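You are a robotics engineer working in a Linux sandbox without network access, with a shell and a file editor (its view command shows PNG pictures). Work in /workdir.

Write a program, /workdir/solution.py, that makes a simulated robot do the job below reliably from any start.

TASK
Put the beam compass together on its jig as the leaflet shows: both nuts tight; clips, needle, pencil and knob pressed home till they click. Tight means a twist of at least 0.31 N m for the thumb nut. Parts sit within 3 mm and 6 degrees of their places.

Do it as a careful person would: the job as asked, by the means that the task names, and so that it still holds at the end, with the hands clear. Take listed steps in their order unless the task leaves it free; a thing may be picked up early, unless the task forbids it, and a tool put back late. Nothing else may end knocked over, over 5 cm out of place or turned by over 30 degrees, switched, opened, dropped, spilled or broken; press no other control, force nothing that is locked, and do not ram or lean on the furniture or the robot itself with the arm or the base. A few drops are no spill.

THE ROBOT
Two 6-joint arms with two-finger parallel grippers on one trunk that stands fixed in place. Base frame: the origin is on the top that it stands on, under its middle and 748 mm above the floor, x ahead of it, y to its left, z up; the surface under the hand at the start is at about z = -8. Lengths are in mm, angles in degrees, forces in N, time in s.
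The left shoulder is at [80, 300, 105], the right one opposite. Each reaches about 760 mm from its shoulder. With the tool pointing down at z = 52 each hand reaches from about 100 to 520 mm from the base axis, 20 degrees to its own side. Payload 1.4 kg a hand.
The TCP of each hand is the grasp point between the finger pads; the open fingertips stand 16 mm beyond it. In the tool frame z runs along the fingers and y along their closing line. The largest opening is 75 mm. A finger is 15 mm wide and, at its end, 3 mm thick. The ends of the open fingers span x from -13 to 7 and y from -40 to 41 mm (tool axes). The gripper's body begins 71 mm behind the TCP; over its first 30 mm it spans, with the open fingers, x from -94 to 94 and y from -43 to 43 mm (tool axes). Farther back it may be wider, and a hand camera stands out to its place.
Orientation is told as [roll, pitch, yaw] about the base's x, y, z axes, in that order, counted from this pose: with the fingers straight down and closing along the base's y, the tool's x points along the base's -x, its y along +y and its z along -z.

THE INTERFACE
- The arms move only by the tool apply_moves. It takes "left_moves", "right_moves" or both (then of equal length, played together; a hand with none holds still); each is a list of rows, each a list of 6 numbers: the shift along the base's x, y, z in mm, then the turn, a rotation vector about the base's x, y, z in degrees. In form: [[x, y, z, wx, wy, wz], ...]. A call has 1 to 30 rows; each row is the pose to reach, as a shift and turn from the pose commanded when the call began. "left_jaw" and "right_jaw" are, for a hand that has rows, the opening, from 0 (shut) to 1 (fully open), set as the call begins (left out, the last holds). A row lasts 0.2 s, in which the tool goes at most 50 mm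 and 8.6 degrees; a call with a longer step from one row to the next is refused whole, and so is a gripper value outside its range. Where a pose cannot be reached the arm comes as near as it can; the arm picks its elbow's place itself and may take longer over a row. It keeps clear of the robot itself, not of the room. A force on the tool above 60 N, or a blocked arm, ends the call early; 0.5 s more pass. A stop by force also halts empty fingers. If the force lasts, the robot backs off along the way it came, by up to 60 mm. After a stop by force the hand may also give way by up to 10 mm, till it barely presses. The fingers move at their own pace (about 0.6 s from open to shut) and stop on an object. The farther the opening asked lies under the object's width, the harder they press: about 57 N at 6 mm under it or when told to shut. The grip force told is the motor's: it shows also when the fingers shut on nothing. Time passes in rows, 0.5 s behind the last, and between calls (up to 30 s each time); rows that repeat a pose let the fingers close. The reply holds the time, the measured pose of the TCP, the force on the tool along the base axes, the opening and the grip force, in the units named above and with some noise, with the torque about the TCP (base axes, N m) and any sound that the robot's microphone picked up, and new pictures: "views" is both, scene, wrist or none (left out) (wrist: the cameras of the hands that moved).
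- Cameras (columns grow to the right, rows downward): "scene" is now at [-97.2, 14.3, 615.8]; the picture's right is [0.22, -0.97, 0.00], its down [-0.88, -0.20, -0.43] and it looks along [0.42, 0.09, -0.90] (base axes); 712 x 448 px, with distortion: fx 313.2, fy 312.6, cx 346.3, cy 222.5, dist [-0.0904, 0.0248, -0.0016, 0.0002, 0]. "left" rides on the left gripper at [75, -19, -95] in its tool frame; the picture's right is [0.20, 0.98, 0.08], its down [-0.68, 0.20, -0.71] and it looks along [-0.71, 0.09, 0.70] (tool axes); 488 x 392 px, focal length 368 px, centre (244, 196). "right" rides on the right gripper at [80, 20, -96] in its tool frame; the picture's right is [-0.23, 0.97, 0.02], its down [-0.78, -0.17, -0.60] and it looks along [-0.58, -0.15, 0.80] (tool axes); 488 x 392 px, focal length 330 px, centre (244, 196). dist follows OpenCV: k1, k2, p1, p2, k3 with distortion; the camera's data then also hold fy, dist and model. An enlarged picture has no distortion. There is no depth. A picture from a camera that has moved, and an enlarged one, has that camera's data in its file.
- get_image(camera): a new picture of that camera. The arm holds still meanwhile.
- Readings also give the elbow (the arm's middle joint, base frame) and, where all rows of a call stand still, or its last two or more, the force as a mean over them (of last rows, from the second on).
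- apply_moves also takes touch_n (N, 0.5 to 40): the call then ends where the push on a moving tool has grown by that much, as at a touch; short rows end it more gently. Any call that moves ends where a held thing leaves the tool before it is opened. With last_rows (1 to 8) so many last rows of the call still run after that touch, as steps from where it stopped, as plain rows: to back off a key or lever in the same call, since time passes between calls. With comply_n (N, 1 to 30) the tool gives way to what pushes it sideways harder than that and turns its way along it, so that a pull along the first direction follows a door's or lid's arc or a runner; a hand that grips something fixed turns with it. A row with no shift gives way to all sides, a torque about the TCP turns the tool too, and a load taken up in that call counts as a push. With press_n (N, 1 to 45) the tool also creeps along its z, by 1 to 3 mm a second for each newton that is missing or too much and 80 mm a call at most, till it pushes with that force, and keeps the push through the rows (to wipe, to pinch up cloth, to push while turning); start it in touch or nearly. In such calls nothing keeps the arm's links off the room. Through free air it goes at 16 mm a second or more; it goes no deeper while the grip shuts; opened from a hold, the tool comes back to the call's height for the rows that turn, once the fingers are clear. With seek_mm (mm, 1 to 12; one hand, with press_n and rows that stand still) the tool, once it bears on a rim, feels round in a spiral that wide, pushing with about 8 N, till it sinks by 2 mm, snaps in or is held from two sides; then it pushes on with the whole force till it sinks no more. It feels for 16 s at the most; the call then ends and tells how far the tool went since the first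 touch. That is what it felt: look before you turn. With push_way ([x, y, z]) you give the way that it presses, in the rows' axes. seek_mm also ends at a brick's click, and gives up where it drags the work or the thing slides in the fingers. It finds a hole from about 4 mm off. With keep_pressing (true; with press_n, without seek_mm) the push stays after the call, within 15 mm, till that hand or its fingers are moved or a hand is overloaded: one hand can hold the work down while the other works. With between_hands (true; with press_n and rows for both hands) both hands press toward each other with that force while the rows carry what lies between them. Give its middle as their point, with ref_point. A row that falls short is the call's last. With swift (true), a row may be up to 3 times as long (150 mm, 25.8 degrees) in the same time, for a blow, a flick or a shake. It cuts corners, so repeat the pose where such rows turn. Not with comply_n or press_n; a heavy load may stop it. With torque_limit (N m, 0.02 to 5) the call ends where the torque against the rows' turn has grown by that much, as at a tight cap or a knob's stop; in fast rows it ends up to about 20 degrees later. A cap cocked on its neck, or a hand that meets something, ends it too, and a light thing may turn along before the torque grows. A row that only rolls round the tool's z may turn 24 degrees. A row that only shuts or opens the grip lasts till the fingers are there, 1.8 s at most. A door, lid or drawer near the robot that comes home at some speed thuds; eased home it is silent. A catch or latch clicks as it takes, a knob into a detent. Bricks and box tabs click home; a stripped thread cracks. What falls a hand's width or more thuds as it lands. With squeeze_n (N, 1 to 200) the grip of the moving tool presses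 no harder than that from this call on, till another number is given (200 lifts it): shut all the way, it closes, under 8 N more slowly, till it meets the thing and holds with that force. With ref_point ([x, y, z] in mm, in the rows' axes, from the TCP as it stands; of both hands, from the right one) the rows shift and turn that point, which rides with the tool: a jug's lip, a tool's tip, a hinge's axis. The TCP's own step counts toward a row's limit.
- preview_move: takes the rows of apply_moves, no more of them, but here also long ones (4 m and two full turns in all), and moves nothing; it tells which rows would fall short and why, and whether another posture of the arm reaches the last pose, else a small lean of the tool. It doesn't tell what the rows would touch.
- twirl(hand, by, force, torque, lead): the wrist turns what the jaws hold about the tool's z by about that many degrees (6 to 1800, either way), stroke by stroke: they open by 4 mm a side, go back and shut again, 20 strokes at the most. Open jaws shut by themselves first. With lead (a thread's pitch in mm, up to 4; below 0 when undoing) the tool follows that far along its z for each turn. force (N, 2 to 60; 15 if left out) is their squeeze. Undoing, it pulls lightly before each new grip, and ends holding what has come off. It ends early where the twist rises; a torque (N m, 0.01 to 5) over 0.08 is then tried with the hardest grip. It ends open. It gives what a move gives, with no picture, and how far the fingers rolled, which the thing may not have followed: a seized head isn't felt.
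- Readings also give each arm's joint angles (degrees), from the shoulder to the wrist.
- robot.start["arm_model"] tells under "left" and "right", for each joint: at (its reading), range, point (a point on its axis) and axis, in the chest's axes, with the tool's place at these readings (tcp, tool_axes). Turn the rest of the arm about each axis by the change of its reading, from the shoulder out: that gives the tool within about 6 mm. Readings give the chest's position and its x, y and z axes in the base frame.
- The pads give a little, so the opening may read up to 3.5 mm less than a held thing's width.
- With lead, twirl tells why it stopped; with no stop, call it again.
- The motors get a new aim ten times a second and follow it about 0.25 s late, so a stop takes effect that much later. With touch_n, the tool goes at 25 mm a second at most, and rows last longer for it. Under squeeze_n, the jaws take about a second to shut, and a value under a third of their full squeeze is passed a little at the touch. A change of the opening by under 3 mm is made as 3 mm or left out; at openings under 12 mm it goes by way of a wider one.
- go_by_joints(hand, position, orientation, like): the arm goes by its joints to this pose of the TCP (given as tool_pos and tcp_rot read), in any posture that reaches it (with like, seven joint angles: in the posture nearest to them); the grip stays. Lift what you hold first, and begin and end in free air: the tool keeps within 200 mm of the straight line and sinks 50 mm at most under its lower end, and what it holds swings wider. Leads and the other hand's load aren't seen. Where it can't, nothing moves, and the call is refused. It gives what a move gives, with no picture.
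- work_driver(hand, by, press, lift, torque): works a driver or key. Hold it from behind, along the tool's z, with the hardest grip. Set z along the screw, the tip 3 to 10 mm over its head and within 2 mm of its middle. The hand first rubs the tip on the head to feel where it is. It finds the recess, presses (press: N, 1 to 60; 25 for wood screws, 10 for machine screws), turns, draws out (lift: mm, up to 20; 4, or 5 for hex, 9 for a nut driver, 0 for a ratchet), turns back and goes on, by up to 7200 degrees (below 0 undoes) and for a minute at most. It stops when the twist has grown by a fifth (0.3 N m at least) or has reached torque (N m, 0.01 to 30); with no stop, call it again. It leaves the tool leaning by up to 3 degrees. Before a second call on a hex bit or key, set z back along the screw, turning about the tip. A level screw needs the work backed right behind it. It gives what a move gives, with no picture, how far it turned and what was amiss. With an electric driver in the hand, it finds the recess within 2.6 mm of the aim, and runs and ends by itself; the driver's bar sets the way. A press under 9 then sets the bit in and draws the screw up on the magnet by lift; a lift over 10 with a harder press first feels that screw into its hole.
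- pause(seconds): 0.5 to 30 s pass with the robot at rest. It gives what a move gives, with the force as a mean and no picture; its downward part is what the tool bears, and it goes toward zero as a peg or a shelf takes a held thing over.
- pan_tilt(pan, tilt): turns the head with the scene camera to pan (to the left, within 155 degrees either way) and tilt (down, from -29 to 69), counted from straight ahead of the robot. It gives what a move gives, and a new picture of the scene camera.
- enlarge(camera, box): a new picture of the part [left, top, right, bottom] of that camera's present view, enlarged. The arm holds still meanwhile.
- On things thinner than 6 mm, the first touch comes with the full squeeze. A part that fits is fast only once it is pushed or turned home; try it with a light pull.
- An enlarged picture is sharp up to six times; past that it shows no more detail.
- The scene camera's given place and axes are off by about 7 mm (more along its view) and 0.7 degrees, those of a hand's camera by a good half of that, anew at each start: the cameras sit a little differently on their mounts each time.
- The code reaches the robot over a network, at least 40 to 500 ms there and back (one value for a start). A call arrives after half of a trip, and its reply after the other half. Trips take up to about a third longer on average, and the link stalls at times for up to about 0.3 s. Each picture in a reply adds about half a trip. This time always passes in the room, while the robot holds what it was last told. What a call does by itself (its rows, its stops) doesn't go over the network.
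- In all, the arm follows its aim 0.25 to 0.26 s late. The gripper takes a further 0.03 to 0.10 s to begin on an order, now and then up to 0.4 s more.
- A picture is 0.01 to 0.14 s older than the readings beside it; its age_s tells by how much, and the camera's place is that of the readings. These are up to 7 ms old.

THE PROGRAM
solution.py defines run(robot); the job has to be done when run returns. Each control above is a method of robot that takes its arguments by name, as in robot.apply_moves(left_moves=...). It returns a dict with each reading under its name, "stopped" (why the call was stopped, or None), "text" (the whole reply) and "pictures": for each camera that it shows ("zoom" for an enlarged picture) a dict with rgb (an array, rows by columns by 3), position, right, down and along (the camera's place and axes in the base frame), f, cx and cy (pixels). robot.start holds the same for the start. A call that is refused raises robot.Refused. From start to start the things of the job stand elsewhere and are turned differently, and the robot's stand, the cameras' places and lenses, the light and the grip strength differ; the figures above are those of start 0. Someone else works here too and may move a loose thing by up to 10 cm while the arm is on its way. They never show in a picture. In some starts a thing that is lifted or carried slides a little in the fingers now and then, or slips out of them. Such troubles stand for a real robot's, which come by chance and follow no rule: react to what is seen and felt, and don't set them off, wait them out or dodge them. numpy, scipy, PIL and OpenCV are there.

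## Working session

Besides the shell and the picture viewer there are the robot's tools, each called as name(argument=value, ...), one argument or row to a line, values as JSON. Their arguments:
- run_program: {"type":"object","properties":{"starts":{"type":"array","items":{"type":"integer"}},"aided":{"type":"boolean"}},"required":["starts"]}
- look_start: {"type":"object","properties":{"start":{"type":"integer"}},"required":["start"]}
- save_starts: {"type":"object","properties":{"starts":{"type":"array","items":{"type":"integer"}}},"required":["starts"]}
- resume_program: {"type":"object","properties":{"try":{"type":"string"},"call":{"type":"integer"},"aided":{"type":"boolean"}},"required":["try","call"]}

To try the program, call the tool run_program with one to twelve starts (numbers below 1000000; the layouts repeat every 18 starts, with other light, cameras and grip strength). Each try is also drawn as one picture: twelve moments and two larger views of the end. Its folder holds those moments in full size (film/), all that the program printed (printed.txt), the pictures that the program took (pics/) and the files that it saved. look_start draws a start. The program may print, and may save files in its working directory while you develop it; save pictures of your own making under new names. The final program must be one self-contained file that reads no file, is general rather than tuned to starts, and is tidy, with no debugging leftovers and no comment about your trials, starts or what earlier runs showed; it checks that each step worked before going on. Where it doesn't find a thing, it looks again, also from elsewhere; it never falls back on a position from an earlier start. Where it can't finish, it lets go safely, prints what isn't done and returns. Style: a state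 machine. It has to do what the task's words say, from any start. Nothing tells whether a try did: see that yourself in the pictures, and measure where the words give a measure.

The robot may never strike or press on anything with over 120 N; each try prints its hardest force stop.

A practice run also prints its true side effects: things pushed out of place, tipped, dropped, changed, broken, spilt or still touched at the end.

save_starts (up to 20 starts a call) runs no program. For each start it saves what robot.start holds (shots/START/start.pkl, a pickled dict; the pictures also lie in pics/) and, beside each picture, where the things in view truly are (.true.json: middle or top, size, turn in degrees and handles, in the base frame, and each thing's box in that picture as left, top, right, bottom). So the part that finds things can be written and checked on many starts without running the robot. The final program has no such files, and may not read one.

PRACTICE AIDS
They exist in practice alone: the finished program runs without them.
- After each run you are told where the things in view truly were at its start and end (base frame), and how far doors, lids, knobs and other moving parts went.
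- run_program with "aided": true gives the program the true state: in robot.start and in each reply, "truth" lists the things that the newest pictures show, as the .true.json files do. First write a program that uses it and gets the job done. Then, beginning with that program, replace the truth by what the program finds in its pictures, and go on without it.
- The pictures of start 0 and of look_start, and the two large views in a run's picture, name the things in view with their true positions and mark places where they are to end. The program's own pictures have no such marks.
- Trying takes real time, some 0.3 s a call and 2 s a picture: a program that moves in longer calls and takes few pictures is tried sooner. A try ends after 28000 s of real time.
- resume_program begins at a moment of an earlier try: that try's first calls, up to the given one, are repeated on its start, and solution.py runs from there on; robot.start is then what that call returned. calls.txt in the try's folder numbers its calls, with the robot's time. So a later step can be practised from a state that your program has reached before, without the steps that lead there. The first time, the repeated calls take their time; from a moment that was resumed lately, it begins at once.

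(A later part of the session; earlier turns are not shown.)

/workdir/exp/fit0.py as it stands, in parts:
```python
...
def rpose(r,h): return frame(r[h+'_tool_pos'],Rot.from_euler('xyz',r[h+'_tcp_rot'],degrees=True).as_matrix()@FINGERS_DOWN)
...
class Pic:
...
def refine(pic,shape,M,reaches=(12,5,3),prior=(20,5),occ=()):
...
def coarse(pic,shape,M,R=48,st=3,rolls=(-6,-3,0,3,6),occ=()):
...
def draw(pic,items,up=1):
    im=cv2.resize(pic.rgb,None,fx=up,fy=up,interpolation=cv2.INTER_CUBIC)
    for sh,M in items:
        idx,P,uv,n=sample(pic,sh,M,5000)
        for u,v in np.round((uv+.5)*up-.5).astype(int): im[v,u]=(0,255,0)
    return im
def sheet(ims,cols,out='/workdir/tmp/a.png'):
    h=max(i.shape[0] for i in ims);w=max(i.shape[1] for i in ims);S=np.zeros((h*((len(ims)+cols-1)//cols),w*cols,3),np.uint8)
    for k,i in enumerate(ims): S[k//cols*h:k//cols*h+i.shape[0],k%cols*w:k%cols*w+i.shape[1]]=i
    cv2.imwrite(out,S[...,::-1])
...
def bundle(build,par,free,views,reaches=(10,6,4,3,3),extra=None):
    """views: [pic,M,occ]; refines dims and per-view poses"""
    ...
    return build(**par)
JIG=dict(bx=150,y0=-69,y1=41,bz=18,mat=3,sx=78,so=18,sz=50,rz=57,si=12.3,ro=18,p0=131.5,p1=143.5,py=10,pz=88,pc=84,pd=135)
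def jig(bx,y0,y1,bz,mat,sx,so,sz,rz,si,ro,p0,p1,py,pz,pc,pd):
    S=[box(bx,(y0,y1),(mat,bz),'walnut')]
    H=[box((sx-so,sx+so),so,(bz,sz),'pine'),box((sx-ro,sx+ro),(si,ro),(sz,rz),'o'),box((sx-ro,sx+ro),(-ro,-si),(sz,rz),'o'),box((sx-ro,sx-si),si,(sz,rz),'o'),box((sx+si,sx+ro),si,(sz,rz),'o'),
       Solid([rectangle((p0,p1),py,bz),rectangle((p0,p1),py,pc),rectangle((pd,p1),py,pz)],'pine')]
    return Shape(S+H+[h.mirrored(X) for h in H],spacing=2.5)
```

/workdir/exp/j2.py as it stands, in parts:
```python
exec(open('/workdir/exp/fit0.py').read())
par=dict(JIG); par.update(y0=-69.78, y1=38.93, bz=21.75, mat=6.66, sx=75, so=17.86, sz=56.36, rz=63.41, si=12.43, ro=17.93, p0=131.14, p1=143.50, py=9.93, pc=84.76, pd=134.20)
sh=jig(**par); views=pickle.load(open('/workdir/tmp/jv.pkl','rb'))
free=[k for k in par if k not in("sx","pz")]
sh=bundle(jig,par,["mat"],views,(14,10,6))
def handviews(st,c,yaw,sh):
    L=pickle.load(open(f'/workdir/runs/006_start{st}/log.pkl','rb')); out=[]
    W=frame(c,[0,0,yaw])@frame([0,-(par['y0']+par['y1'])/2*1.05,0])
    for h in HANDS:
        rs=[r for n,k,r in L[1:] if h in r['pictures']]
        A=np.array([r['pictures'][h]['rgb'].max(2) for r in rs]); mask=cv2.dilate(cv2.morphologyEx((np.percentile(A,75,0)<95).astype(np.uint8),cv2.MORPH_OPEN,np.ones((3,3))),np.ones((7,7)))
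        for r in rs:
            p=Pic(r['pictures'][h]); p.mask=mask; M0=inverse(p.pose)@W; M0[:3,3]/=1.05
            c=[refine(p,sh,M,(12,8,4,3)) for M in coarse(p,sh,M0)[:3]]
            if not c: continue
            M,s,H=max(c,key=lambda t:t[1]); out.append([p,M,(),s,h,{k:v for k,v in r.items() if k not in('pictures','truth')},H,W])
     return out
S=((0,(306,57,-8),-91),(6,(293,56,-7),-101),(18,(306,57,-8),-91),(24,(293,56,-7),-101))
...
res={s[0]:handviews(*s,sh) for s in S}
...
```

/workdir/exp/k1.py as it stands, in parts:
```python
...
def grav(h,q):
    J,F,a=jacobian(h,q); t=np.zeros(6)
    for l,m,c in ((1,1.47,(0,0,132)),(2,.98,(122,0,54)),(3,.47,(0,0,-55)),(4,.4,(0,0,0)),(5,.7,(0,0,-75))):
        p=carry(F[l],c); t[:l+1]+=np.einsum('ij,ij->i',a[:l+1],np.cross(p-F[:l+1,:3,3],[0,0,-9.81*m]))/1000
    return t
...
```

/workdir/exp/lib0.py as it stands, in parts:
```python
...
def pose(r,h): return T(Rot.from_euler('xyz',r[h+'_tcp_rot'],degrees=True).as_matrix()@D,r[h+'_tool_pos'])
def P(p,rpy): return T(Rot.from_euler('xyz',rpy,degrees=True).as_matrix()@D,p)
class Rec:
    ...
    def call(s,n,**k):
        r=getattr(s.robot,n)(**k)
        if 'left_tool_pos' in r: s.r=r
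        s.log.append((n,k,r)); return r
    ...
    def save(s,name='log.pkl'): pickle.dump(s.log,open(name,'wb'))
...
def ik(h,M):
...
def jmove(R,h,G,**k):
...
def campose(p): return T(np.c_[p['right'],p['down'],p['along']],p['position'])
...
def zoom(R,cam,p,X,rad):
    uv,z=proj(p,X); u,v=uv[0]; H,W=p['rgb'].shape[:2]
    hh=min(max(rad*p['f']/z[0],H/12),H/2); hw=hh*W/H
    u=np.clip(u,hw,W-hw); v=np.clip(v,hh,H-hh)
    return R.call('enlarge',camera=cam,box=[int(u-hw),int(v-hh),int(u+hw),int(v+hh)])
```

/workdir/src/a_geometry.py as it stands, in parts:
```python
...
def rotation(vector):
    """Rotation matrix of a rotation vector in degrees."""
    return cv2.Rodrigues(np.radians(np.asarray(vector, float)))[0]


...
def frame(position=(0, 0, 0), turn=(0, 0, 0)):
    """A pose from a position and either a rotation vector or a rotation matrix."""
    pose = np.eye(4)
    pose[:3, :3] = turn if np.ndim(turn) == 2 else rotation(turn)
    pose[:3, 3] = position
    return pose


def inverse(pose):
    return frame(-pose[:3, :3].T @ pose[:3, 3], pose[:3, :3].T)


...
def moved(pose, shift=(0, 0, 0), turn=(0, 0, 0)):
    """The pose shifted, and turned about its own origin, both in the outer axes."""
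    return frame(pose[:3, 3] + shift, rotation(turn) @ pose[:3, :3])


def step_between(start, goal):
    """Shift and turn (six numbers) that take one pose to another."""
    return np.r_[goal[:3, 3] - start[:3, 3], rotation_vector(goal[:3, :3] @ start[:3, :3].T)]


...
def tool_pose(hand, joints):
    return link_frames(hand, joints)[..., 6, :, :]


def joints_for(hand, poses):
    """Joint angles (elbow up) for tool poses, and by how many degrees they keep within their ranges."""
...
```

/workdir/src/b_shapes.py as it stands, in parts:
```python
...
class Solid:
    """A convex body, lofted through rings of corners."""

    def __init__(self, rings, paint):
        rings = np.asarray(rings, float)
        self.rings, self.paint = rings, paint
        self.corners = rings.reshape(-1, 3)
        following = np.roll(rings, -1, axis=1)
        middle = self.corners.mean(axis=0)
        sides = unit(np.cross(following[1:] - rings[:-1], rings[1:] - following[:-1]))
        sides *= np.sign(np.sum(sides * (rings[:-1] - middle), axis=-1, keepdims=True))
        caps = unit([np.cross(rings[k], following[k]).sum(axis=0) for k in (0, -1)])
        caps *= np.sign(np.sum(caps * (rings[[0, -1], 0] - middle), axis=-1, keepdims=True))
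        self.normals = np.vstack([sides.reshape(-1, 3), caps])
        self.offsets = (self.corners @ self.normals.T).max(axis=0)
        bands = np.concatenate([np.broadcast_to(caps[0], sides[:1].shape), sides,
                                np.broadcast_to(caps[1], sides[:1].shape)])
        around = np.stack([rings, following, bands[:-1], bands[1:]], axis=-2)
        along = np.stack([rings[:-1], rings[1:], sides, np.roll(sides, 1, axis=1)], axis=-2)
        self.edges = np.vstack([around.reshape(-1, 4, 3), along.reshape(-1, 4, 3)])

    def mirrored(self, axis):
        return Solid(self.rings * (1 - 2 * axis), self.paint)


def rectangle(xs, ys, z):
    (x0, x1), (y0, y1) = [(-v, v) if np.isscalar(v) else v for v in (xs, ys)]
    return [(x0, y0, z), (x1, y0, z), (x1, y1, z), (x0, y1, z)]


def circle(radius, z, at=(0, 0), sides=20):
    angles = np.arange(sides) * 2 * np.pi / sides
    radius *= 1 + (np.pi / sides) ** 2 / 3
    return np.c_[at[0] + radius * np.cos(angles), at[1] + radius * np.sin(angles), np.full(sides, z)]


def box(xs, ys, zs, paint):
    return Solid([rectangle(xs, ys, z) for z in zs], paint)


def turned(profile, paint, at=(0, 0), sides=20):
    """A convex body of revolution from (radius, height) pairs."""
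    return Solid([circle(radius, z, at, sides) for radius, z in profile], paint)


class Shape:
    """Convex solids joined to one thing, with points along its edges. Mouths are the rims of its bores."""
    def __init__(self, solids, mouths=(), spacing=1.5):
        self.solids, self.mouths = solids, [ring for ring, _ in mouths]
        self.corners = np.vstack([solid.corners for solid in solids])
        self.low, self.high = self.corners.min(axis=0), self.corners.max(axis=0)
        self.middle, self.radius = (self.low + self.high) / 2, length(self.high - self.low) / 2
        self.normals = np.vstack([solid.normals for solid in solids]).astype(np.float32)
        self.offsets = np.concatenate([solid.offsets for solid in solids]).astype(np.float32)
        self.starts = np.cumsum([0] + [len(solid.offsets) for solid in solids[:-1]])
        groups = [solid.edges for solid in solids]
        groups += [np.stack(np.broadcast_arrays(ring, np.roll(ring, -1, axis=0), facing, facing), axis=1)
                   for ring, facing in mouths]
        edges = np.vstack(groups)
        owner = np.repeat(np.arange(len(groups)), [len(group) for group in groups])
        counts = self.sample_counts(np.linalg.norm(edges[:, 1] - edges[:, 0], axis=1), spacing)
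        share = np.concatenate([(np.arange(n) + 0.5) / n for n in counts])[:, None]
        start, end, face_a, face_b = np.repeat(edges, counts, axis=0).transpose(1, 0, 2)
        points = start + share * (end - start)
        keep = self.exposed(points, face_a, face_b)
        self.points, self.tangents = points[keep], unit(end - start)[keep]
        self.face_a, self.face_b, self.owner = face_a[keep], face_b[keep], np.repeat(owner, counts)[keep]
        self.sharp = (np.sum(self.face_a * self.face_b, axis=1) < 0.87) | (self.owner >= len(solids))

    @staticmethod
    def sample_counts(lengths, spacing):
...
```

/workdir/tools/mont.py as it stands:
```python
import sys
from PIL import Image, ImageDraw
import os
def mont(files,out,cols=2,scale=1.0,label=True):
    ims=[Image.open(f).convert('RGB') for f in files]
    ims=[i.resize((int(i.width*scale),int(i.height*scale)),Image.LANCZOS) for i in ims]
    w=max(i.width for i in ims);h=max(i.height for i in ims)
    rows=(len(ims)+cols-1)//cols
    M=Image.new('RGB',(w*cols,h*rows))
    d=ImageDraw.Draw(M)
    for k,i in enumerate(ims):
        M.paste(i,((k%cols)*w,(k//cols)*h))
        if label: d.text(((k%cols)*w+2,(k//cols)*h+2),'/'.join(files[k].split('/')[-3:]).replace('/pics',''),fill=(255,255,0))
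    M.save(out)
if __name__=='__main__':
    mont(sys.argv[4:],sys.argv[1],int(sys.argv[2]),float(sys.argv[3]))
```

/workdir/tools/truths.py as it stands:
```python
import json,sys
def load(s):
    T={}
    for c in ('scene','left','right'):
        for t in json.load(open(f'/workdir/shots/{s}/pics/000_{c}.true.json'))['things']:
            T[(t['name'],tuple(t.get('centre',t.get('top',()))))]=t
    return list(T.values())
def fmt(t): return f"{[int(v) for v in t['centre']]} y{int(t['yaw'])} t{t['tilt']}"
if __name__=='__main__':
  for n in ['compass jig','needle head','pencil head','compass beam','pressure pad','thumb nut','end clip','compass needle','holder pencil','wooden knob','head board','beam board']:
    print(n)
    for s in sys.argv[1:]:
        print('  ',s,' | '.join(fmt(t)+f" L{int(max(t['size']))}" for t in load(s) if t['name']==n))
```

```bash
cd /workdir; export OMP_NUM_THREADS=1; sed -i 's/^     return out/    return out/' exp/j2.py; python3 exp/j2.py | cut -c1-200 | head -2
cat > exp/k2.py <<'EOF'
src=open('/workdir/exp/k1.py').read().split("if __name__")[0]; exec(src)
for st in res:
  for h in HANDS:
    V=[v for v in res[st] if v[4]==h]
    Xs=[inverse(rpose(v[5],h))@v[0].pose for v in V]; X0=Xs[0]; d=np.mean([step_between(X0,x) for x in Xs],0); X0=moved(X0,d[:3],d[3:])
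    Q=np.array([joints_for(h,v[0].pose@inverse(X0))[0] for v in V]); W=V[0][7]
    S=np.tanh(np.diff(Q,axis=0)/.5); V=V[1:];Q=Q[1:]
    G=np.array([grav(h,q) for q in Q]); Ls=[np.linalg.cholesky(np.linalg.inv(np.linalg.inv(v[6])*.3+np.diag([.1]*3+[.02]*3)**2)).T for v in V]
    def err(x,mode,raw=False):
        E=[]
        for i,(v,q,g,s,L) in enumerate(zip(V,Q,G,S,Ls)):
            M=v[1].copy(); M[:3,3]*=1.05+x[28]
            tp=tool_pose(h,q+x[:6]+x[16:22]*g+(mode>0)*x[22:28]*s)
            if raw:
                C=moved(W,x[12:15],[0,0,x[15]])@inverse(M)@inverse(X0@frame(x[6:9],x[9:12]))
                E.append(np.r_[step_between(tp,C),joints_for(h,C)[0]-joints_for(h,tp)[0]]); continue
            E.append(L@step_between(M,inverse(tp@X0@frame(x[6:9],x[9:12]))@moved(W,x[12:15],[0,0,x[15]])))
        return np.array(E)
    pr=np.r_[[3]*6,[5]*3,[.5]*3,[.4]*4,[.1,.1,.1,.5,.5,.5],[1]*6,.002]
    for mode in (1,):
        s=least_squares(lambda x:np.r_[(err(x,mode)).ravel()/2,x/pr],np.zeros(29),loss='soft_l1',x_scale=pr)
        E=err(s.x,mode,True)
        print(st,h,'res',1.48*np.median(abs(E),0),'\n    dq',s.x[:6],'cam',s.x[6:12],'k',s.x[17:21],'dir',s.x[22:28],round(s.x[28],4))
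print(np.sqrt(np.diag(np.linalg.inv(V[3][6]))))
EOF
python3 exp/k2.py
```

```text
mat=6.71 support [0.92 0.91 0.88 0.91 0.94 0.93 0.92 0.59 0.9 ]
bx=149.61, y0=-70.06, y1=38.83, bz=21.68, mat=7.31, so=17.86, sz=56.44, rz=63.45, si=12.41, ro=17.92, p0=130.73, p1=143.08, py=9.90, pc=84.75, pd=133.80 support [0.93 0.93 0.89 0.9  0.92 0.91 0.94 0.5
0 left res [1.35 0.44 0.75 0.22 0.44 0.14 0.4  0.43 0.5  0.36 0.41 0.54] 
    dq [ 0.4  -0.09  0.07  0.04 -0.32  0.83] cam [ -4.83  -0.54 -12.69  -0.03  -0.01   0.06] k [ 0.11 -0.02  0.48  0.7 ] dir [-0.13 -0.12 -0.02 -0.14 -0.2  -0.21] 0.0057
0 right res [2.58 0.74 1.05 0.24 0.68 0.14 0.98 0.7  0.77 0.83 0.99 0.48] 
    dq [ 1.52 -1.25  0.9  -4.23  1.16 -1.82] cam [-0.95 -5.07 -1.4  -0.14 -0.24 -0.08] k [0.11 0.08 0.18 1.72] dir [-0.09  0.01 -0.   -0.12 -0.21 -0.25] -0.0131
6 left res [1.11 0.73 1.02 0.25 0.6  0.2  0.53 0.71 0.67 0.32 0.55 0.64] 
    dq [-0.02  0.05 -3.4   0.37 -0.11 -2.76] cam [-3.53  0.5  -0.8  -0.16  0.06  0.21] k [ 0.08  0.51 -0.19  1.  ] dir [-0.13 -0.    0.06 -0.15 -0.11 -0.34] 0.0006
6 right res [1.8  0.68 1.59 0.16 0.62 0.14 0.56 0.43 0.59 0.62 0.76 0.4 ] 
    dq [-0.23  0.14 -0.16  0.12 -0.15 -3.11] cam [-1.13  1.76  3.26 -0.12 -0.14 -0.01] k [ 0.02  0.06 -0.18  0.82] dir [-0.13 -0.01  0.02 -0.16 -0.2  -0.19] -0.0012
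18 left res [1.01 0.4  0.94 0.09 0.44 0.13 0.32 0.33 0.51 0.34 0.38 0.34] 
    dq [ 0.44  0.18 -0.24 -0.07 -0.49  1.35] cam [ 0.78  1.23 -3.28 -0.31  0.36  0.24] k [0.01 0.05 0.32 0.56] dir [-0.13  0.08 -0.04 -0.09 -0.14 -0.09] -0.002
18 right res [1.79 0.71 1.21 0.12 0.69 0.05 0.54 0.58 0.83 0.59 0.6  0.41] 
    dq [ 1.54 -1.4   1.54 -4.51  1.07 -1.64] cam [-1.24  1.35 -2.86  0.56 -0.45 -0.31] k [0.14 0.02 0.39 1.6 ] dir [-0.13  0.03  0.01 -0.02 -0.02 -0.12] -0.0099
24 left res [1.38 0.55 0.97 0.18 0.55 0.1  0.51 0.61 0.58 0.46 0.53 0.5 ] 
    dq [-0.23  0.45 -0.99 -0.22 -0.19 -2.64] cam [-0.34 -0.86  0.58 -0.41  0.13  0.25] k [0.03 0.14 0.08 0.34] dir [-0.18 -0.08 -0.03 -0.11 -0.04 -0.16] -0.0008
24 right res [2.1  0.47 1.18 0.2  0.77 0.14 0.74 0.55 0.66 0.72 0.86 0.38] 
    dq [-0.12 -0.14  0.33 -0.27 -0.23 -2.74] cam [ 0.19 -2.84  3.    0.04  0.06  0.11] k [0.05 0.02 0.28 0.97] dir [-0.12 -0.05 -0.03 -0.06 -0.12 -0.21] -0.0
[0.31 0.25 1.19 0.12 0.09 0.24]
```

```bash
cd /workdir; export OMP_NUM_THREADS=1; cat > exp/j3.py <<'EOF'
exec(open('/workdir/exp/fit0.py').read())
par=dict(JIG); par.update(sx=75,bx=149.61, y0=-70.06, y1=38.83, bz=21.68, mat=7.31, so=17.86, sz=56.44, rz=63.45, si=12.41, ro=17.92, p0=130.73, p1=143.08, py=9.90, pc=84.75, pd=133.80)
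sh=jig(**par); V=pickle.load(open('/workdir/tmp/jv.pkl','rb')); ims=[]
for k,(x,y) in ((5,(130,340)),(5,(170,80)),(5,(335,130))):
    p,M,_=V[k]; M=refine(p,sh,M,(14,8,4,3))[0]
    ims.append(draw(p,[(sh,M)],4)[y*4:y*4+440,x*4:x*4+480])
sheet(ims,3)
EOF
python3 exp/j3.py
```

```text
(no output)
```

View /workdir/tmp/a.png

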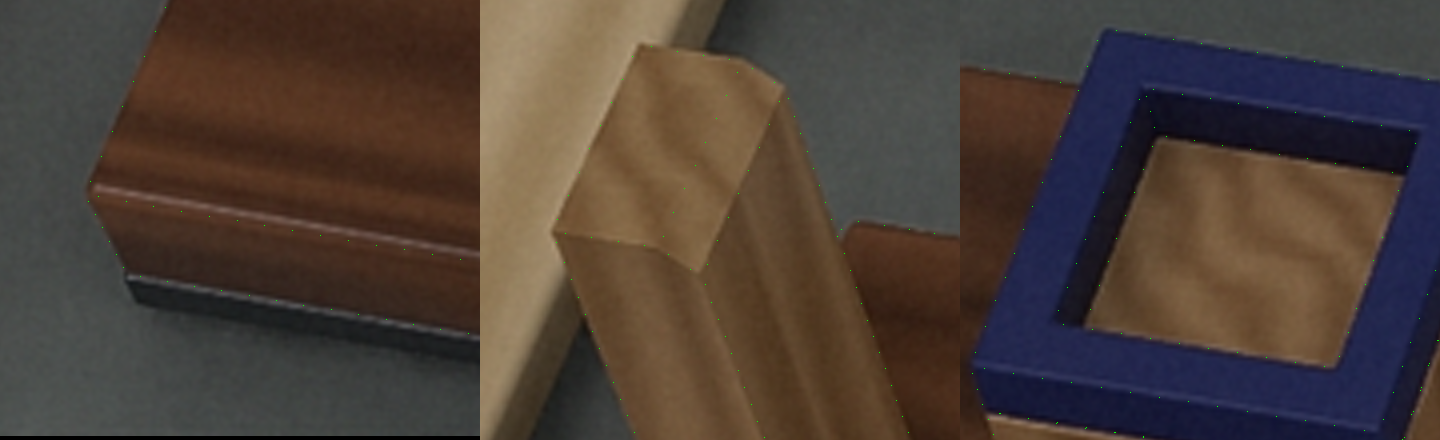

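```bash
cd /workdir; export OMP_NUM_THREADS=1; python3 - <<'EOF'
s=open('src/b_shapes.py').read()
s=s.replace('''    """A convex body, lofted through rings of corners."""

    def __init__(self, rings, paint):
        rings = np.asarray(rings, float)
        self.rings, self.paint = rings, paint''','''    """A convex body, lofted through rings of corners. Of a rounded one only the contour shows."""

    def __init__(self, rings, paint, rounded=False):
        rings = np.asarray(rings, float)
        self.rings, self.paint, self.rounded = rings, paint, rounded''')
s=s.replace("self.rings * (1 - 2 * axis), self.paint)","self.rings * (1 - 2 * axis), self.paint, self.rounded)")
s=s.replace("""        self.sharp = (np.sum(self.face_a * self.face_b, axis=1) < 0.87) | (self.owner >= len(solids))
""","""        self.sharp = (np.sum(self.face_a * self.face_b, axis=1) < 0.87) | (self.owner >= len(solids))
        self.sharp &= ~np.isin(self.owner, [k for k, solid in enumerate(solids) if solid.rounded])
""")
open('src/b_shapes.py','w').write(s)
s=open('exp/fit0.py').read()
s=s.replace("JIG=dict(","JIG=dict(bv=1.0,").replace("def jig(","def jig(bv,").replace("S=[box(bx,(y0,y1),(mat,bz),'walnut')]","S=[Solid([rectangle(bx,(y0,y1),mat),rectangle(bx,(y0,y1),bz-bv),rectangle(bx-bv,(y0+bv,y1-bv),bz)],'walnut',True)]")
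open('exp/fit0.py','w').write(s)
s=open('exp/j2.py').read()
s=s.replace("pc=84.76, pd=134.20","pc=84, pd=135").replace('not in("sx","pz")','not in("sx","pz","pc","pd")')
open('exp/j2.py','w').write(s)
EOF
python3 exp/j2.py | cut -c1-200 | head -2; python3 exp/k2.py
```

```text
mat=6.26 support [0.92 0.94 0.9  0.9  0.93 0.92 0.93 0.58 0.9 ]
bv=0.83, bx=149.70, y0=-69.65, y1=39.43, bz=21.71, mat=6.31, so=17.87, sz=56.20, rz=63.21, si=12.42, ro=17.93, p0=130.73, p1=143.08, py=9.89 support [0.92 0.93 0.9  0.9  0.92 0.92 0.93 0.52 0.89 0.91 
0 left res [1.07 0.51 1.3  0.17 0.5  0.11 0.43 0.56 0.57 0.4  0.37 0.51] 
    dq [ 0.27 -0.22  0.32 -0.17 -0.25  0.8 ] cam [ -4.92  -0.68 -12.98  -0.11  -0.     0.09] k [ 0.12 -0.03  0.56  0.65] dir [-0.12 -0.14 -0.01 -0.13 -0.18 -0.2 ] 0.0037
0 right res [3.26 0.61 0.89 0.21 0.92 0.15 1.21 0.74 0.99 0.94 1.65 0.64] 
    dq [ 1.59 -1.38  1.06 -4.29  1.15 -1.77] cam [-0.86 -5.59 -0.59 -0.14 -0.26 -0.09] k [0.12 0.07 0.27 1.92] dir [-0.1   0.02 -0.   -0.12 -0.22 -0.25] -0.015
6 left res [1.74 0.79 0.88 0.21 0.7  0.16 0.59 0.58 0.65 0.51 0.65 0.76] 
    dq [-0.04 -0.15 -2.77  0.15 -0.13 -2.8 ] cam [-3.63  0.62 -0.8  -0.15  0.08  0.24] k [ 0.09  0.45 -0.12  0.98] dir [-0.13 -0.    0.07 -0.14 -0.11 -0.33] -0.0003
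6 right res [2.63 0.99 1.65 0.24 0.81 0.18 0.72 0.75 0.6  0.52 0.98 0.54] 
    dq [-0.15  0.04  0.02 -0.05 -0.16 -3.06] cam [-1.05  1.63  3.12 -0.17 -0.17 -0.04] k [ 0.02  0.06 -0.14  0.81] dir [-0.13 -0.05  0.01 -0.15 -0.19 -0.19] -0.0015
18 left res [1.23 0.48 1.06 0.14 0.53 0.14 0.41 0.5  0.71 0.38 0.34 0.41] 
    dq [ 0.41  0.09  0.03 -0.13 -0.49  1.31] cam [ 0.58  1.15 -3.18 -0.34  0.37  0.26] k [0.02 0.02 0.31 0.64] dir [-0.13  0.08 -0.03 -0.09 -0.14 -0.09] -0.0033
18 right res [2.49 0.41 0.86 0.18 0.91 0.09 0.81 0.57 0.97 0.65 1.08 0.51] 
    dq [ 1.65 -1.47  1.68 -4.63  1.06 -1.63] cam [-1.08  1.22 -2.54  0.58 -0.48 -0.33] k [0.14 0.01 0.47 1.6 ] dir [-0.12  0.03  0.01 -0.01 -0.03 -0.14] -0.0105
24 left res [1.51 0.63 1.12 0.14 0.56 0.09 0.51 0.57 0.7  0.55 0.58 0.44] 
    dq [-0.27  0.29 -0.66 -0.42 -0.23 -2.71] cam [-0.47 -0.93  0.44 -0.43  0.19  0.32] k [0.03 0.13 0.1  0.3 ] dir [-0.17 -0.1  -0.04 -0.11 -0.04 -0.14] -0.0018
24 right res [2.7  0.48 0.98 0.21 0.93 0.11 1.04 0.57 0.74 0.53 1.28 0.59] 
    dq [-0.06 -0.16  0.58 -0.42 -0.23 -2.72] cam [ 0.36 -3.05  2.88 -0.    0.01  0.07] k [ 0.05 -0.    0.29  0.92] dir [-0.11 -0.05 -0.04 -0.06 -0.11 -0.2 ] -0.0005
[0.31 0.25 1.2  0.12 0.09 0.24]
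```

```bash
cd /workdir; export OMP_NUM_THREADS=1; python3 - <<'EOF'
s=open('exp/k2.py').read()
s=s.replace("tp=tool_pose(h,q+x[:6]+x[16:22]*g+(mode>0)*x[22:28]*s)","B=frame(ARM_FOOT[h]*[1,1,0]); tp=B@frame(x[29:32],x[32:35])@inverse(B)@tool_pose(h,q+x[:6]+x[16:22]*g+(mode>0)*x[22:28]*s)")
s=s.replace("[1]*6,.002]","[1]*6,.002,3,3,3,1,1,.01]").replace("np.zeros(29)","np.zeros(35)").replace("round(s.x[28],4))","round(s.x[28],4),'base',s.x[29:34])")
open('exp/k2.py','w').write(s)
EOF
python3 exp/k2.py
```

```text
0 left res [0.51 0.5  0.28 0.16 0.15 0.11 0.23 0.21 0.18 0.18 0.2  0.27] 
    dq [ 0.45  0.23 -0.35  0.27 -0.37  0.97] cam [ -4.5    0.08 -12.35   0.08  -0.08  -0.03] k [0.09 0.02 0.36 0.82] dir [-0.13 -0.09 -0.03 -0.16 -0.22 -0.22] 0.0022 base [ 0.44 -0.34 -4.14  0.09 -0.9 ]
0 right res [0.78 0.38 0.46 0.11 0.21 0.15 0.19 0.27 0.34 0.21 0.22 0.17] 
    dq [ 0.01 -0.79  0.44 -4.76  1.08 -2.16] cam [-1.22 -5.67 -3.66 -0.23 -0.11  0.01] k [0.08 0.09 0.23 0.33] dir [-0.1  -0.03  0.02 -0.06 -0.21 -0.23] -0.0039 base [-14.    -5.94   0.91  -0.86  -0.57]
6 left res [0.64 0.37 0.52 0.13 0.2  0.12 0.16 0.14 0.25 0.12 0.2  0.23] 
    dq [-0.08  0.84 -4.62  0.4  -0.1  -2.05] cam [-2.64  0.51 -1.11 -0.16 -0.1   0.04] k [ 0.07  0.7  -0.3   0.88] dir [-0.13 -0.01  0.02 -0.17 -0.14 -0.27] -0.0008 base [ 0.86  0.31 -3.87  0.12 -1.47]
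6 right res [0.71 0.56 0.52 0.19 0.19 0.13 0.23 0.25 0.44 0.29 0.28 0.28] 
    dq [-0.24  0.22 -0.24 -0.03 -0.17 -3.64] cam [-1.97  2.28  2.63 -0.09  0.07  0.2 ] k [ 0.    0.09 -0.15  0.44] dir [-0.13  0.   -0.02 -0.12 -0.2  -0.21] -0.0007 base [-0.48 -1.17 -0.87 -0.49 -0.78]
18 left res [0.37 0.22 0.4  0.09 0.13 0.1  0.14 0.17 0.21 0.12 0.14 0.18] 
    dq [ 0.38  0.73 -1.57  0.52 -0.46  1.69] cam [ 1.77  1.62 -3.33 -0.25  0.15  0.04] k [0.   0.15 0.09 0.52] dir [-0.15  0.01 -0.02 -0.09 -0.16 -0.14] -0.0015 base [-0.66  1.04 -4.79  0.17 -0.89]
18 right res [0.48 0.48 0.41 0.15 0.28 0.09 0.21 0.25 0.26 0.24 0.28 0.19] 
    dq [ 0.08 -0.79  0.64 -4.41  1.09 -1.71] cam [-2.29  0.4  -3.57  0.54 -0.31 -0.17] k [0.08 0.03 0.33 1.02] dir [-0.14  0.04  0.02 -0.02 -0.06 -0.14] -0.0015 base [-13.25  -4.55  -0.1   -0.61  -0.5 ]
24 left res [0.73 0.39 0.48 0.11 0.13 0.1  0.21 0.13 0.19 0.11 0.18 0.31] 
    dq [-0.32  0.7  -0.76 -0.45 -0.25 -2.2 ] cam [ 1.26 -0.48  0.42 -0.29 -0.14 -0.05] k [0.04 0.16 0.05 0.52] dir [-0.16 -0.04 -0.07 -0.13 -0.07 -0.18] -0.0043 base [ 2.08  0.1  -2.56  0.25 -1.34]
24 right res [0.47 0.27 0.56 0.09 0.07 0.08 0.14 0.11 0.23 0.22 0.11 0.1 ] 
    dq [-0.23  0.23  0.06 -0.13 -0.23 -2.88] cam [-0.43 -2.95  3.22  0.07  0.17  0.22] k [0.03 0.01 0.21 0.9 ] dir [-0.12 -0.03 -0.02 -0.07 -0.11 -0.2 ] 0.0005 base [-1.35 -0.98 -2.11 -0.23 -0.91]
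[0.31 0.25 1.2  0.12 0.09 0.24]
```

```bash
cd /workdir; cat > exp/e3.py <<'EOF'
def run(robot):
    R=Rec(robot); rng=np.random.default_rng(1)
    R.cmd={h:pose(R.r,h) for h in('left','right')}
    X={h:np.linalg.inv(pose(R.r,h))@campose(R.r['pictures'][h]) for h in R.cmd}
    sc=R.call('pan_tilt',pan=0,tilt=52)['pictures']['scene']
    truth=robot.start['truth']
    for h,sg in (('left',1),('right',-1)): jmove(R,h,P([330,sg*300,230],[0,-30,0]))
    for h,names in (('left',['needle head','pressure pad','thumb nut']),('right',['compass beam','end clip','wooden knob','compass needle','holder pencil'])):
        for name in names:
            t=[t for t in truth if t['name']==name][-1]; c0=np.array(t['centre']); rad=max(t['size'])/2+12
            if name=='compass beam': c0=c0+[105,0,0]; rad=45
            R.log.append(('mark',t,None)); zoom(R,'scene',sc,c0,rad)
            G=[];dirs=[]
            for it in range(4000):
                M=P([0,0,0],[rng.uniform(-70,70),rng.uniform(-60,50),rng.uniform(-150,150)])
                if M[2,2]>-.4: continue
                C=M@X[h]; d=C[:3,:3]@np.array([0.12 if h=='left' else -0.05,-.27,1]); d/=np.linalg.norm(d)
                M[:3,3]=c0-d*rng.uniform(170,260+2*rad)-C[:3,3]; C=M@X[h]
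                near=np.hypot(M[0,3]-170,M[1,3]+195)<170
                if M[2,3]<(175 if near else 125) or C[2,3]<(180 if near else 130) or M[0,3]>460 or M[0,3]<60 or abs(M[1,3])>480 or d[2]>-.3: continue
                q=ik(h,M)
                if q is None or q[1]<-40 or abs(q[0])>90: continue
                if all(d@e<np.cos(np.radians(32)) for e in dirs): G.append(M);dirs.append(d)
                if len(G)==5: break
            while G:
                q=ik(h,R.cmd[h]); G.sort(key=lambda M:np.linalg.norm(ik(h,M)-q)); M=G.pop(0)
                r=jmove(R,h,M,views='wrist'); zoom(R,h,r['pictures'][h],c0,rad)
        jmove(R,h,P([330,300 if h=='left' else -300,230],[0,-30,0]))
    R.log.append(('mark',{'name':'gripper'},None))
    jmove(R,'right',P([300,-110,240],[0,-50,90]))
    for rpy,jaw in (([0,-35,0],1),([0,-35,0],0),([0,-45,-50],0.4),([-70,0,0],1),([-60,-30,-60],.5),([0,-70,-80],1)):
        G=P([300,40,235],rpy)
        if ik('left',G) is None: print('no',rpy); continue
        jmove(R,'left',G,left_jaw=jaw); R.call('pause',seconds=1)
        p=R.call('get_image',camera='right')['pictures']['right']; M=pose(R.r,'left')
        zoom(R,'right',p,M[:3,3]-25*M[:3,2]-15*M[:3,0],75)
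        p=R.call('get_image',camera='left')['pictures']['left']; zoom(R,'left',p,M[:3,3],40)
    R.save()
EOF
cat exp/lib0.py exp/e3.py > solution.py
```

```text
(no output)
```

run_program(
  starts=[6],
  aided=true,
)

```text
start 6: the program ran to its end; ended at 133 s after 102 calls; force stops 0; side effects: none; picture: runs/007_start6/film.png
truly, at the start (base frame, mm): needle head middle [438.0, 146.0, 22.0], turned -17.0 degrees; pencil head middle [500.0, 343.0, 24.0], turned 51.0 degrees; compass beam middle [293.0, -270.0, 19.0], turned -1.0 degrees; pressure pad middle [366.0, 350.0, 15.0], turned 66.0 degrees; pressure pad middle [357.0, 277.0, 15.0], turned -100.0 degrees; thumb nut middle [292.0, 382.0, 10.0], turned -119.0 degrees; end clip middle [306.0, -166.0, 10.0], turned 81.0 degrees; thumb nut middle [274.0, 271.0, 10.0], turned 43.0 degrees; end clip middle [380.0, -89.0, 0.0], turned -93.0 degrees; compass needle middle [171.0, -169.0, 63.0], turned -91.0 degrees; holder pencil middle [170.0, -221.0, 68.0], turned -91.0 degrees; wooden knob middle [366.0, -235.0, 15.0], turned 37.0 degrees; head board middle [370.0, 316.0, 2.0], turned -100.0 degrees; beam board middle [294.0, -219.0, 27.0], turned -91.0 degrees; white t-shirt middle [255.0, -507.0, 32.0], its own corners (two of the hem, then the upper outer ends) [[266.0, -446.0, -2.0], [259.0, -509.0, -2.0], [156.0, -529.0, -2.0], [341.0, -474.0, -2.0]], the middle of its top edge [235.0, -596.0, 0.0], 19% lying open; compass jig middle [293.0, 56.0, 39.0], turned -101.0 degrees
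truly, at the end (base frame, mm): needle head middle [438.0, 146.0, 22.0], turned -17.0 degrees; pencil head middle [500.0, 343.0, 24.0], turned 51.0 degrees; compass beam middle [293.0, -270.0, 19.0], turned -1.0 degrees; pressure pad middle [366.0, 350.0, 15.0], turned 66.0 degrees; pressure pad middle [357.0, 277.0, 15.0], turned -100.0 degrees; thumb nut middle [292.0, 382.0, 10.0], turned -119.0 degrees; end clip middle [306.0, -166.0, 10.0], turned 81.0 degrees; thumb nut middle [274.0, 271.0, 10.0], turned 43.0 degrees; end clip middle [380.0, -89.0, 0.0], turned -93.0 degrees; compass needle middle [171.0, -169.0, 63.0], turned -91.0 degrees; holder pencil middle [170.0, -221.0, 68.0], turned -91.0 degrees; wooden knob middle [366.0, -235.0, 15.0], turned 37.0 degrees; compass jig middle [293.0, 56.0, 39.0], turned -101.0 degrees; beam board middle [294.0, -219.0, 27.0], turned -91.0 degrees; compass leaflet middle [590.0, 73.0, 126.0], turned -102.0 degrees; head board middle [370.0, 316.0, 2.0], turned -100.0 degrees
no [-60, -30, -60]
```

```bash
cd /workdir; cat > exp/p0.py <<'EOF'
exec(open('/workdir/exp/fit0.py').read())
L=pickle.load(open('/workdir/runs/007_start6/log.pkl','rb')); PV={};PT={}
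for n,k,r in L:
    if n=='mark': cur=PV.setdefault(k['name'],[]); PT[k['name']]=k; continue
    if 'left_tool_pos' in r: last=r
    if n=='enlarge': p=Pic(r['pictures']['zoom']); p.cam=k['camera']; p.r=last; cur.append(p)
EOF
python3 - <<'EOF'
exec(open('/workdir/exp/p0.py').read())
print({k:len(v) for k,v in PV.items()})
sheet([p.rgb for n in('needle head','pressure pad','thumb nut') for p in PV[n][1:(6 if n=='needle head' else 3)]],3)
sheet([p.rgb for n,k in(('compass beam',2),('end clip',3),('wooden knob',3),('compass needle',2),('holder pencil',2)) for p in PV[n][1:1+k]],3,'/workdir/tmp/b.png')
EOF
```

```text
{'needle head': 6, 'pressure pad': 6, 'thumb nut': 6, 'compass beam': 6, 'end clip': 5, 'wooden knob': 5, 'compass needle': 2, 'holder pencil': 1, 'gripper': 10}
```

View /workdir/tmp/a.png

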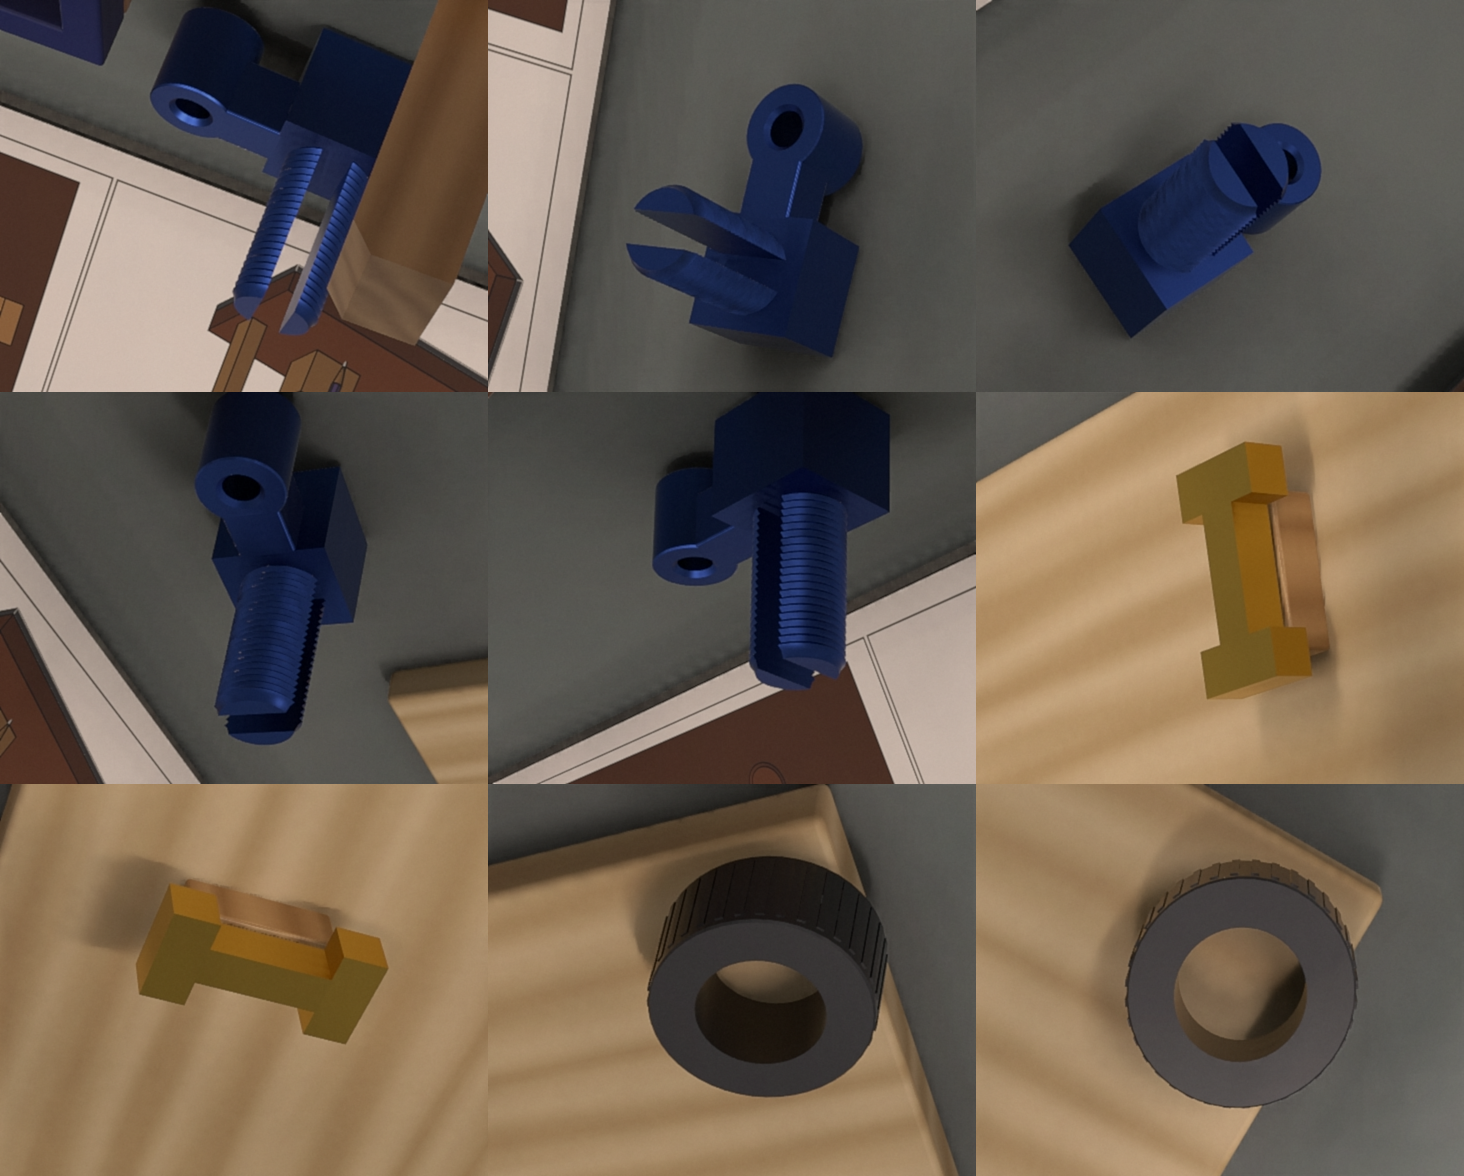

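View /workdir/tmp/b.png

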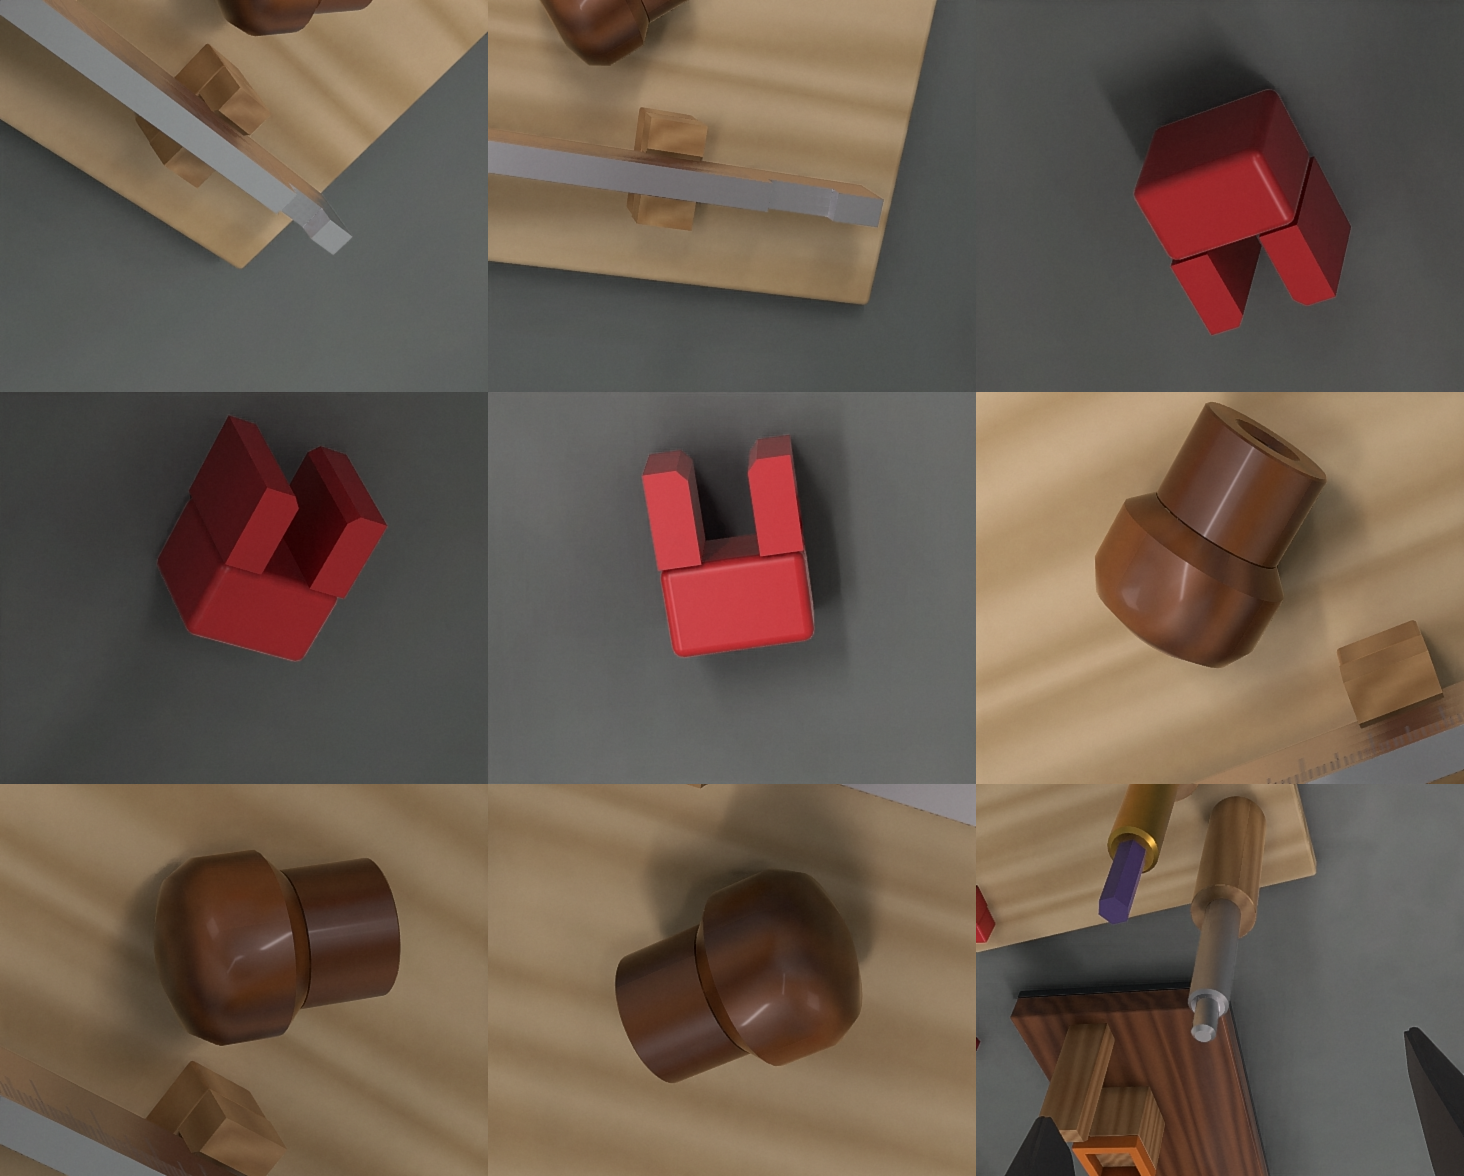

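```bash
cd /workdir; export OMP_NUM_THREADS=1; cat > exp/p1.py <<'EOF'
exec(open('/workdir/exp/p0.py').read())
def segment(r,g,z):
    a=np.linspace(np.arcsin(g/r),np.pi-np.arcsin(g/r),9); return np.c_[r*np.cos(a),r*np.sin(a),np.full(9,z)]
def head(b,bz,r,g,cz,cr,cg,top,ax,az,ry,rr,rz,mr):
    pr=Solid([segment(r,g,bz),segment(r,g,cz),segment(cr,cg,top)],'b')
    return Shape([box(b,b,(0,bz),'b'),pr,pr.mirrored(Y),box(ax,(ry+5,-b),(az,bz),'b'),turned([(rr,rz),(rr,bz)],'b',(0,ry))],[(circle(mr,bz,(0,ry)),Z)],.8)
def pad(x,y,z,ix,iy):
    e=box((ix,x),y,(0,z),'b'); return Shape([box(ix,iy,(0,z),'b'),e,e.mirrored(X)],spacing=.5)
def nut(R,r,h): return Shape([turned([(R,0),(R,h)],'k',sides=32)],[(circle(r,h,sides=32),Z),(circle(r,0,sides=32),-Z)],.5)
def clip(x,y,g,lz,h,c,bv):
    l=Solid([rectangle(x,(g+c,y),0),rectangle(x,(g,y),c),rectangle(x,(g,y),lz)],'r')
    return Shape([box(x-bv,y-bv,(lz,h),'r'),l,l.mirrored(Y)],spacing=.5)
def knob(r,z1,r2,R,z2,z3,r3,h,m): return Shape([turned([(r,0),(r,z1)],'b'),turned([(r2,z1),(R,z2),(R,z3),(r3,h)],'b')],[(circle(m,0),-Z)],.5)
def beam(L,t,h,n0,n1,nz):
    e=box((n1,L),t,(nz,h),'s'); return Shape([box(L,t,(0,nz),'s'),box(n0,t,(nz,h),'s'),e,e.mirrored(X)],spacing=.8)
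spec={'needle head':(head,dict(b=12,bz=22,r=9,g=3.3,cz=52,cr=7.5,cg=3.3,top=55,ax=5,az=10,ry=-30,rr=9,rz=1,mr=4.5),['b'],[np.eye(3)]),
'pressure pad':(pad,dict(x=16,y=7,z=8,ix=10,iy=2.9),['x'],[np.eye(3)]),
'thumb nut':(nut,dict(R=16,r=9.3,h=14),['R'],[np.eye(3)]),
'end clip':(clip,dict(x=7,y=8,g=3.3,lz=10,h=20,c=1,bv=.2),['y'],[rotation([0,0,a])@rotation([0,90,0]) for a in range(0,360,90)]),
'wooden knob':(knob,dict(r=9,z1=13,r2=9.01,R=12,z2=16,z3=24,r3=8,h=29.5,m=3.5),['R'],[rotation([0,0,a])@rotation([0,90,0]) for a in range(0,360,90)]),
'compass beam':(beam,dict(L=130,t=3,h=16,n0=105,n1=120,nz=11),['L','h'],[np.eye(3)])}
ims=[]
for name in sys.argv[1:]:
    build,par,fixed,Rs=spec[name]; sh=build(**par); t=PT[name]; views=[]
    for p in PV[name]:
        c=[]
        for R in Rs:
            W=frame(t['centre'],rotation([0,0,t['yaw']])@R)@frame(-sh.middle*1.05); M=inverse(p.pose)@W; M[:3,3]/=1.05
            c+=[refine(p,sh,m,(20,12,8),(8,3)) for m in coarse(p,sh,M,120,5,(-3,0,3))[:2]]
        M,s,H=max(c,key=lambda t:t[1]); views.append([p,M,()])
    print(name); sh=bundle(build,par,[k for k in par if k not in fixed],views,(16,12,10,8,6,4,4,3,3))
    ims+=[draw(v[0],[(sh,v[1])]) for v in views[1:5:2]]
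sheet([cv2.resize(cv2.dilate(i,np.ones((2,2))),None,fx=.75,fy=.75,interpolation=cv2.INTER_AREA) for i in ims],4)
EOF
python3 exp/p1.py 'needle head' 'pressure pad' 'thumb nut' 'end clip' 'wooden knob' 'compass beam'
```

```text
needle head
bz=20.77, r=8.85, g=3.26, cz=51.70, cr=7.82, cg=3.25, top=53.91, ax=5.97, az=9.23, ry=-29.88, rr=8.94, rz=3.20, mr=3.49 support [0.86 0.7  0.84 0.79 0.81 0.78]
pressure pad
y=7.02, z=7.19, ix=9.13, iy=2.95 support [0.89 0.92 0.91 0.9  0.88 0.53]
thumb nut
r=9.27, h=13.33 support [0.9  0.84 0.85 0.84 0.83 0.87]
end clip
x=7.00, g=3.22, lz=10.03, h=19.61, c=1.15, bv=0.27 support [0.81 0.76 0.84 0.81 0.82]
wooden knob
r=8.95, z1=12.85, r2=8.87, z2=16.12, z3=24.32, r3=9.77, h=27.95, m=4.70 support [0.68 0.78 0.67 0.68 0.47]
compass beam
t=3.14, n0=103.55, n1=119.06, nz=11.72 support [0.78 0.84 0.81 0.82 0.89 0.9 ]
```

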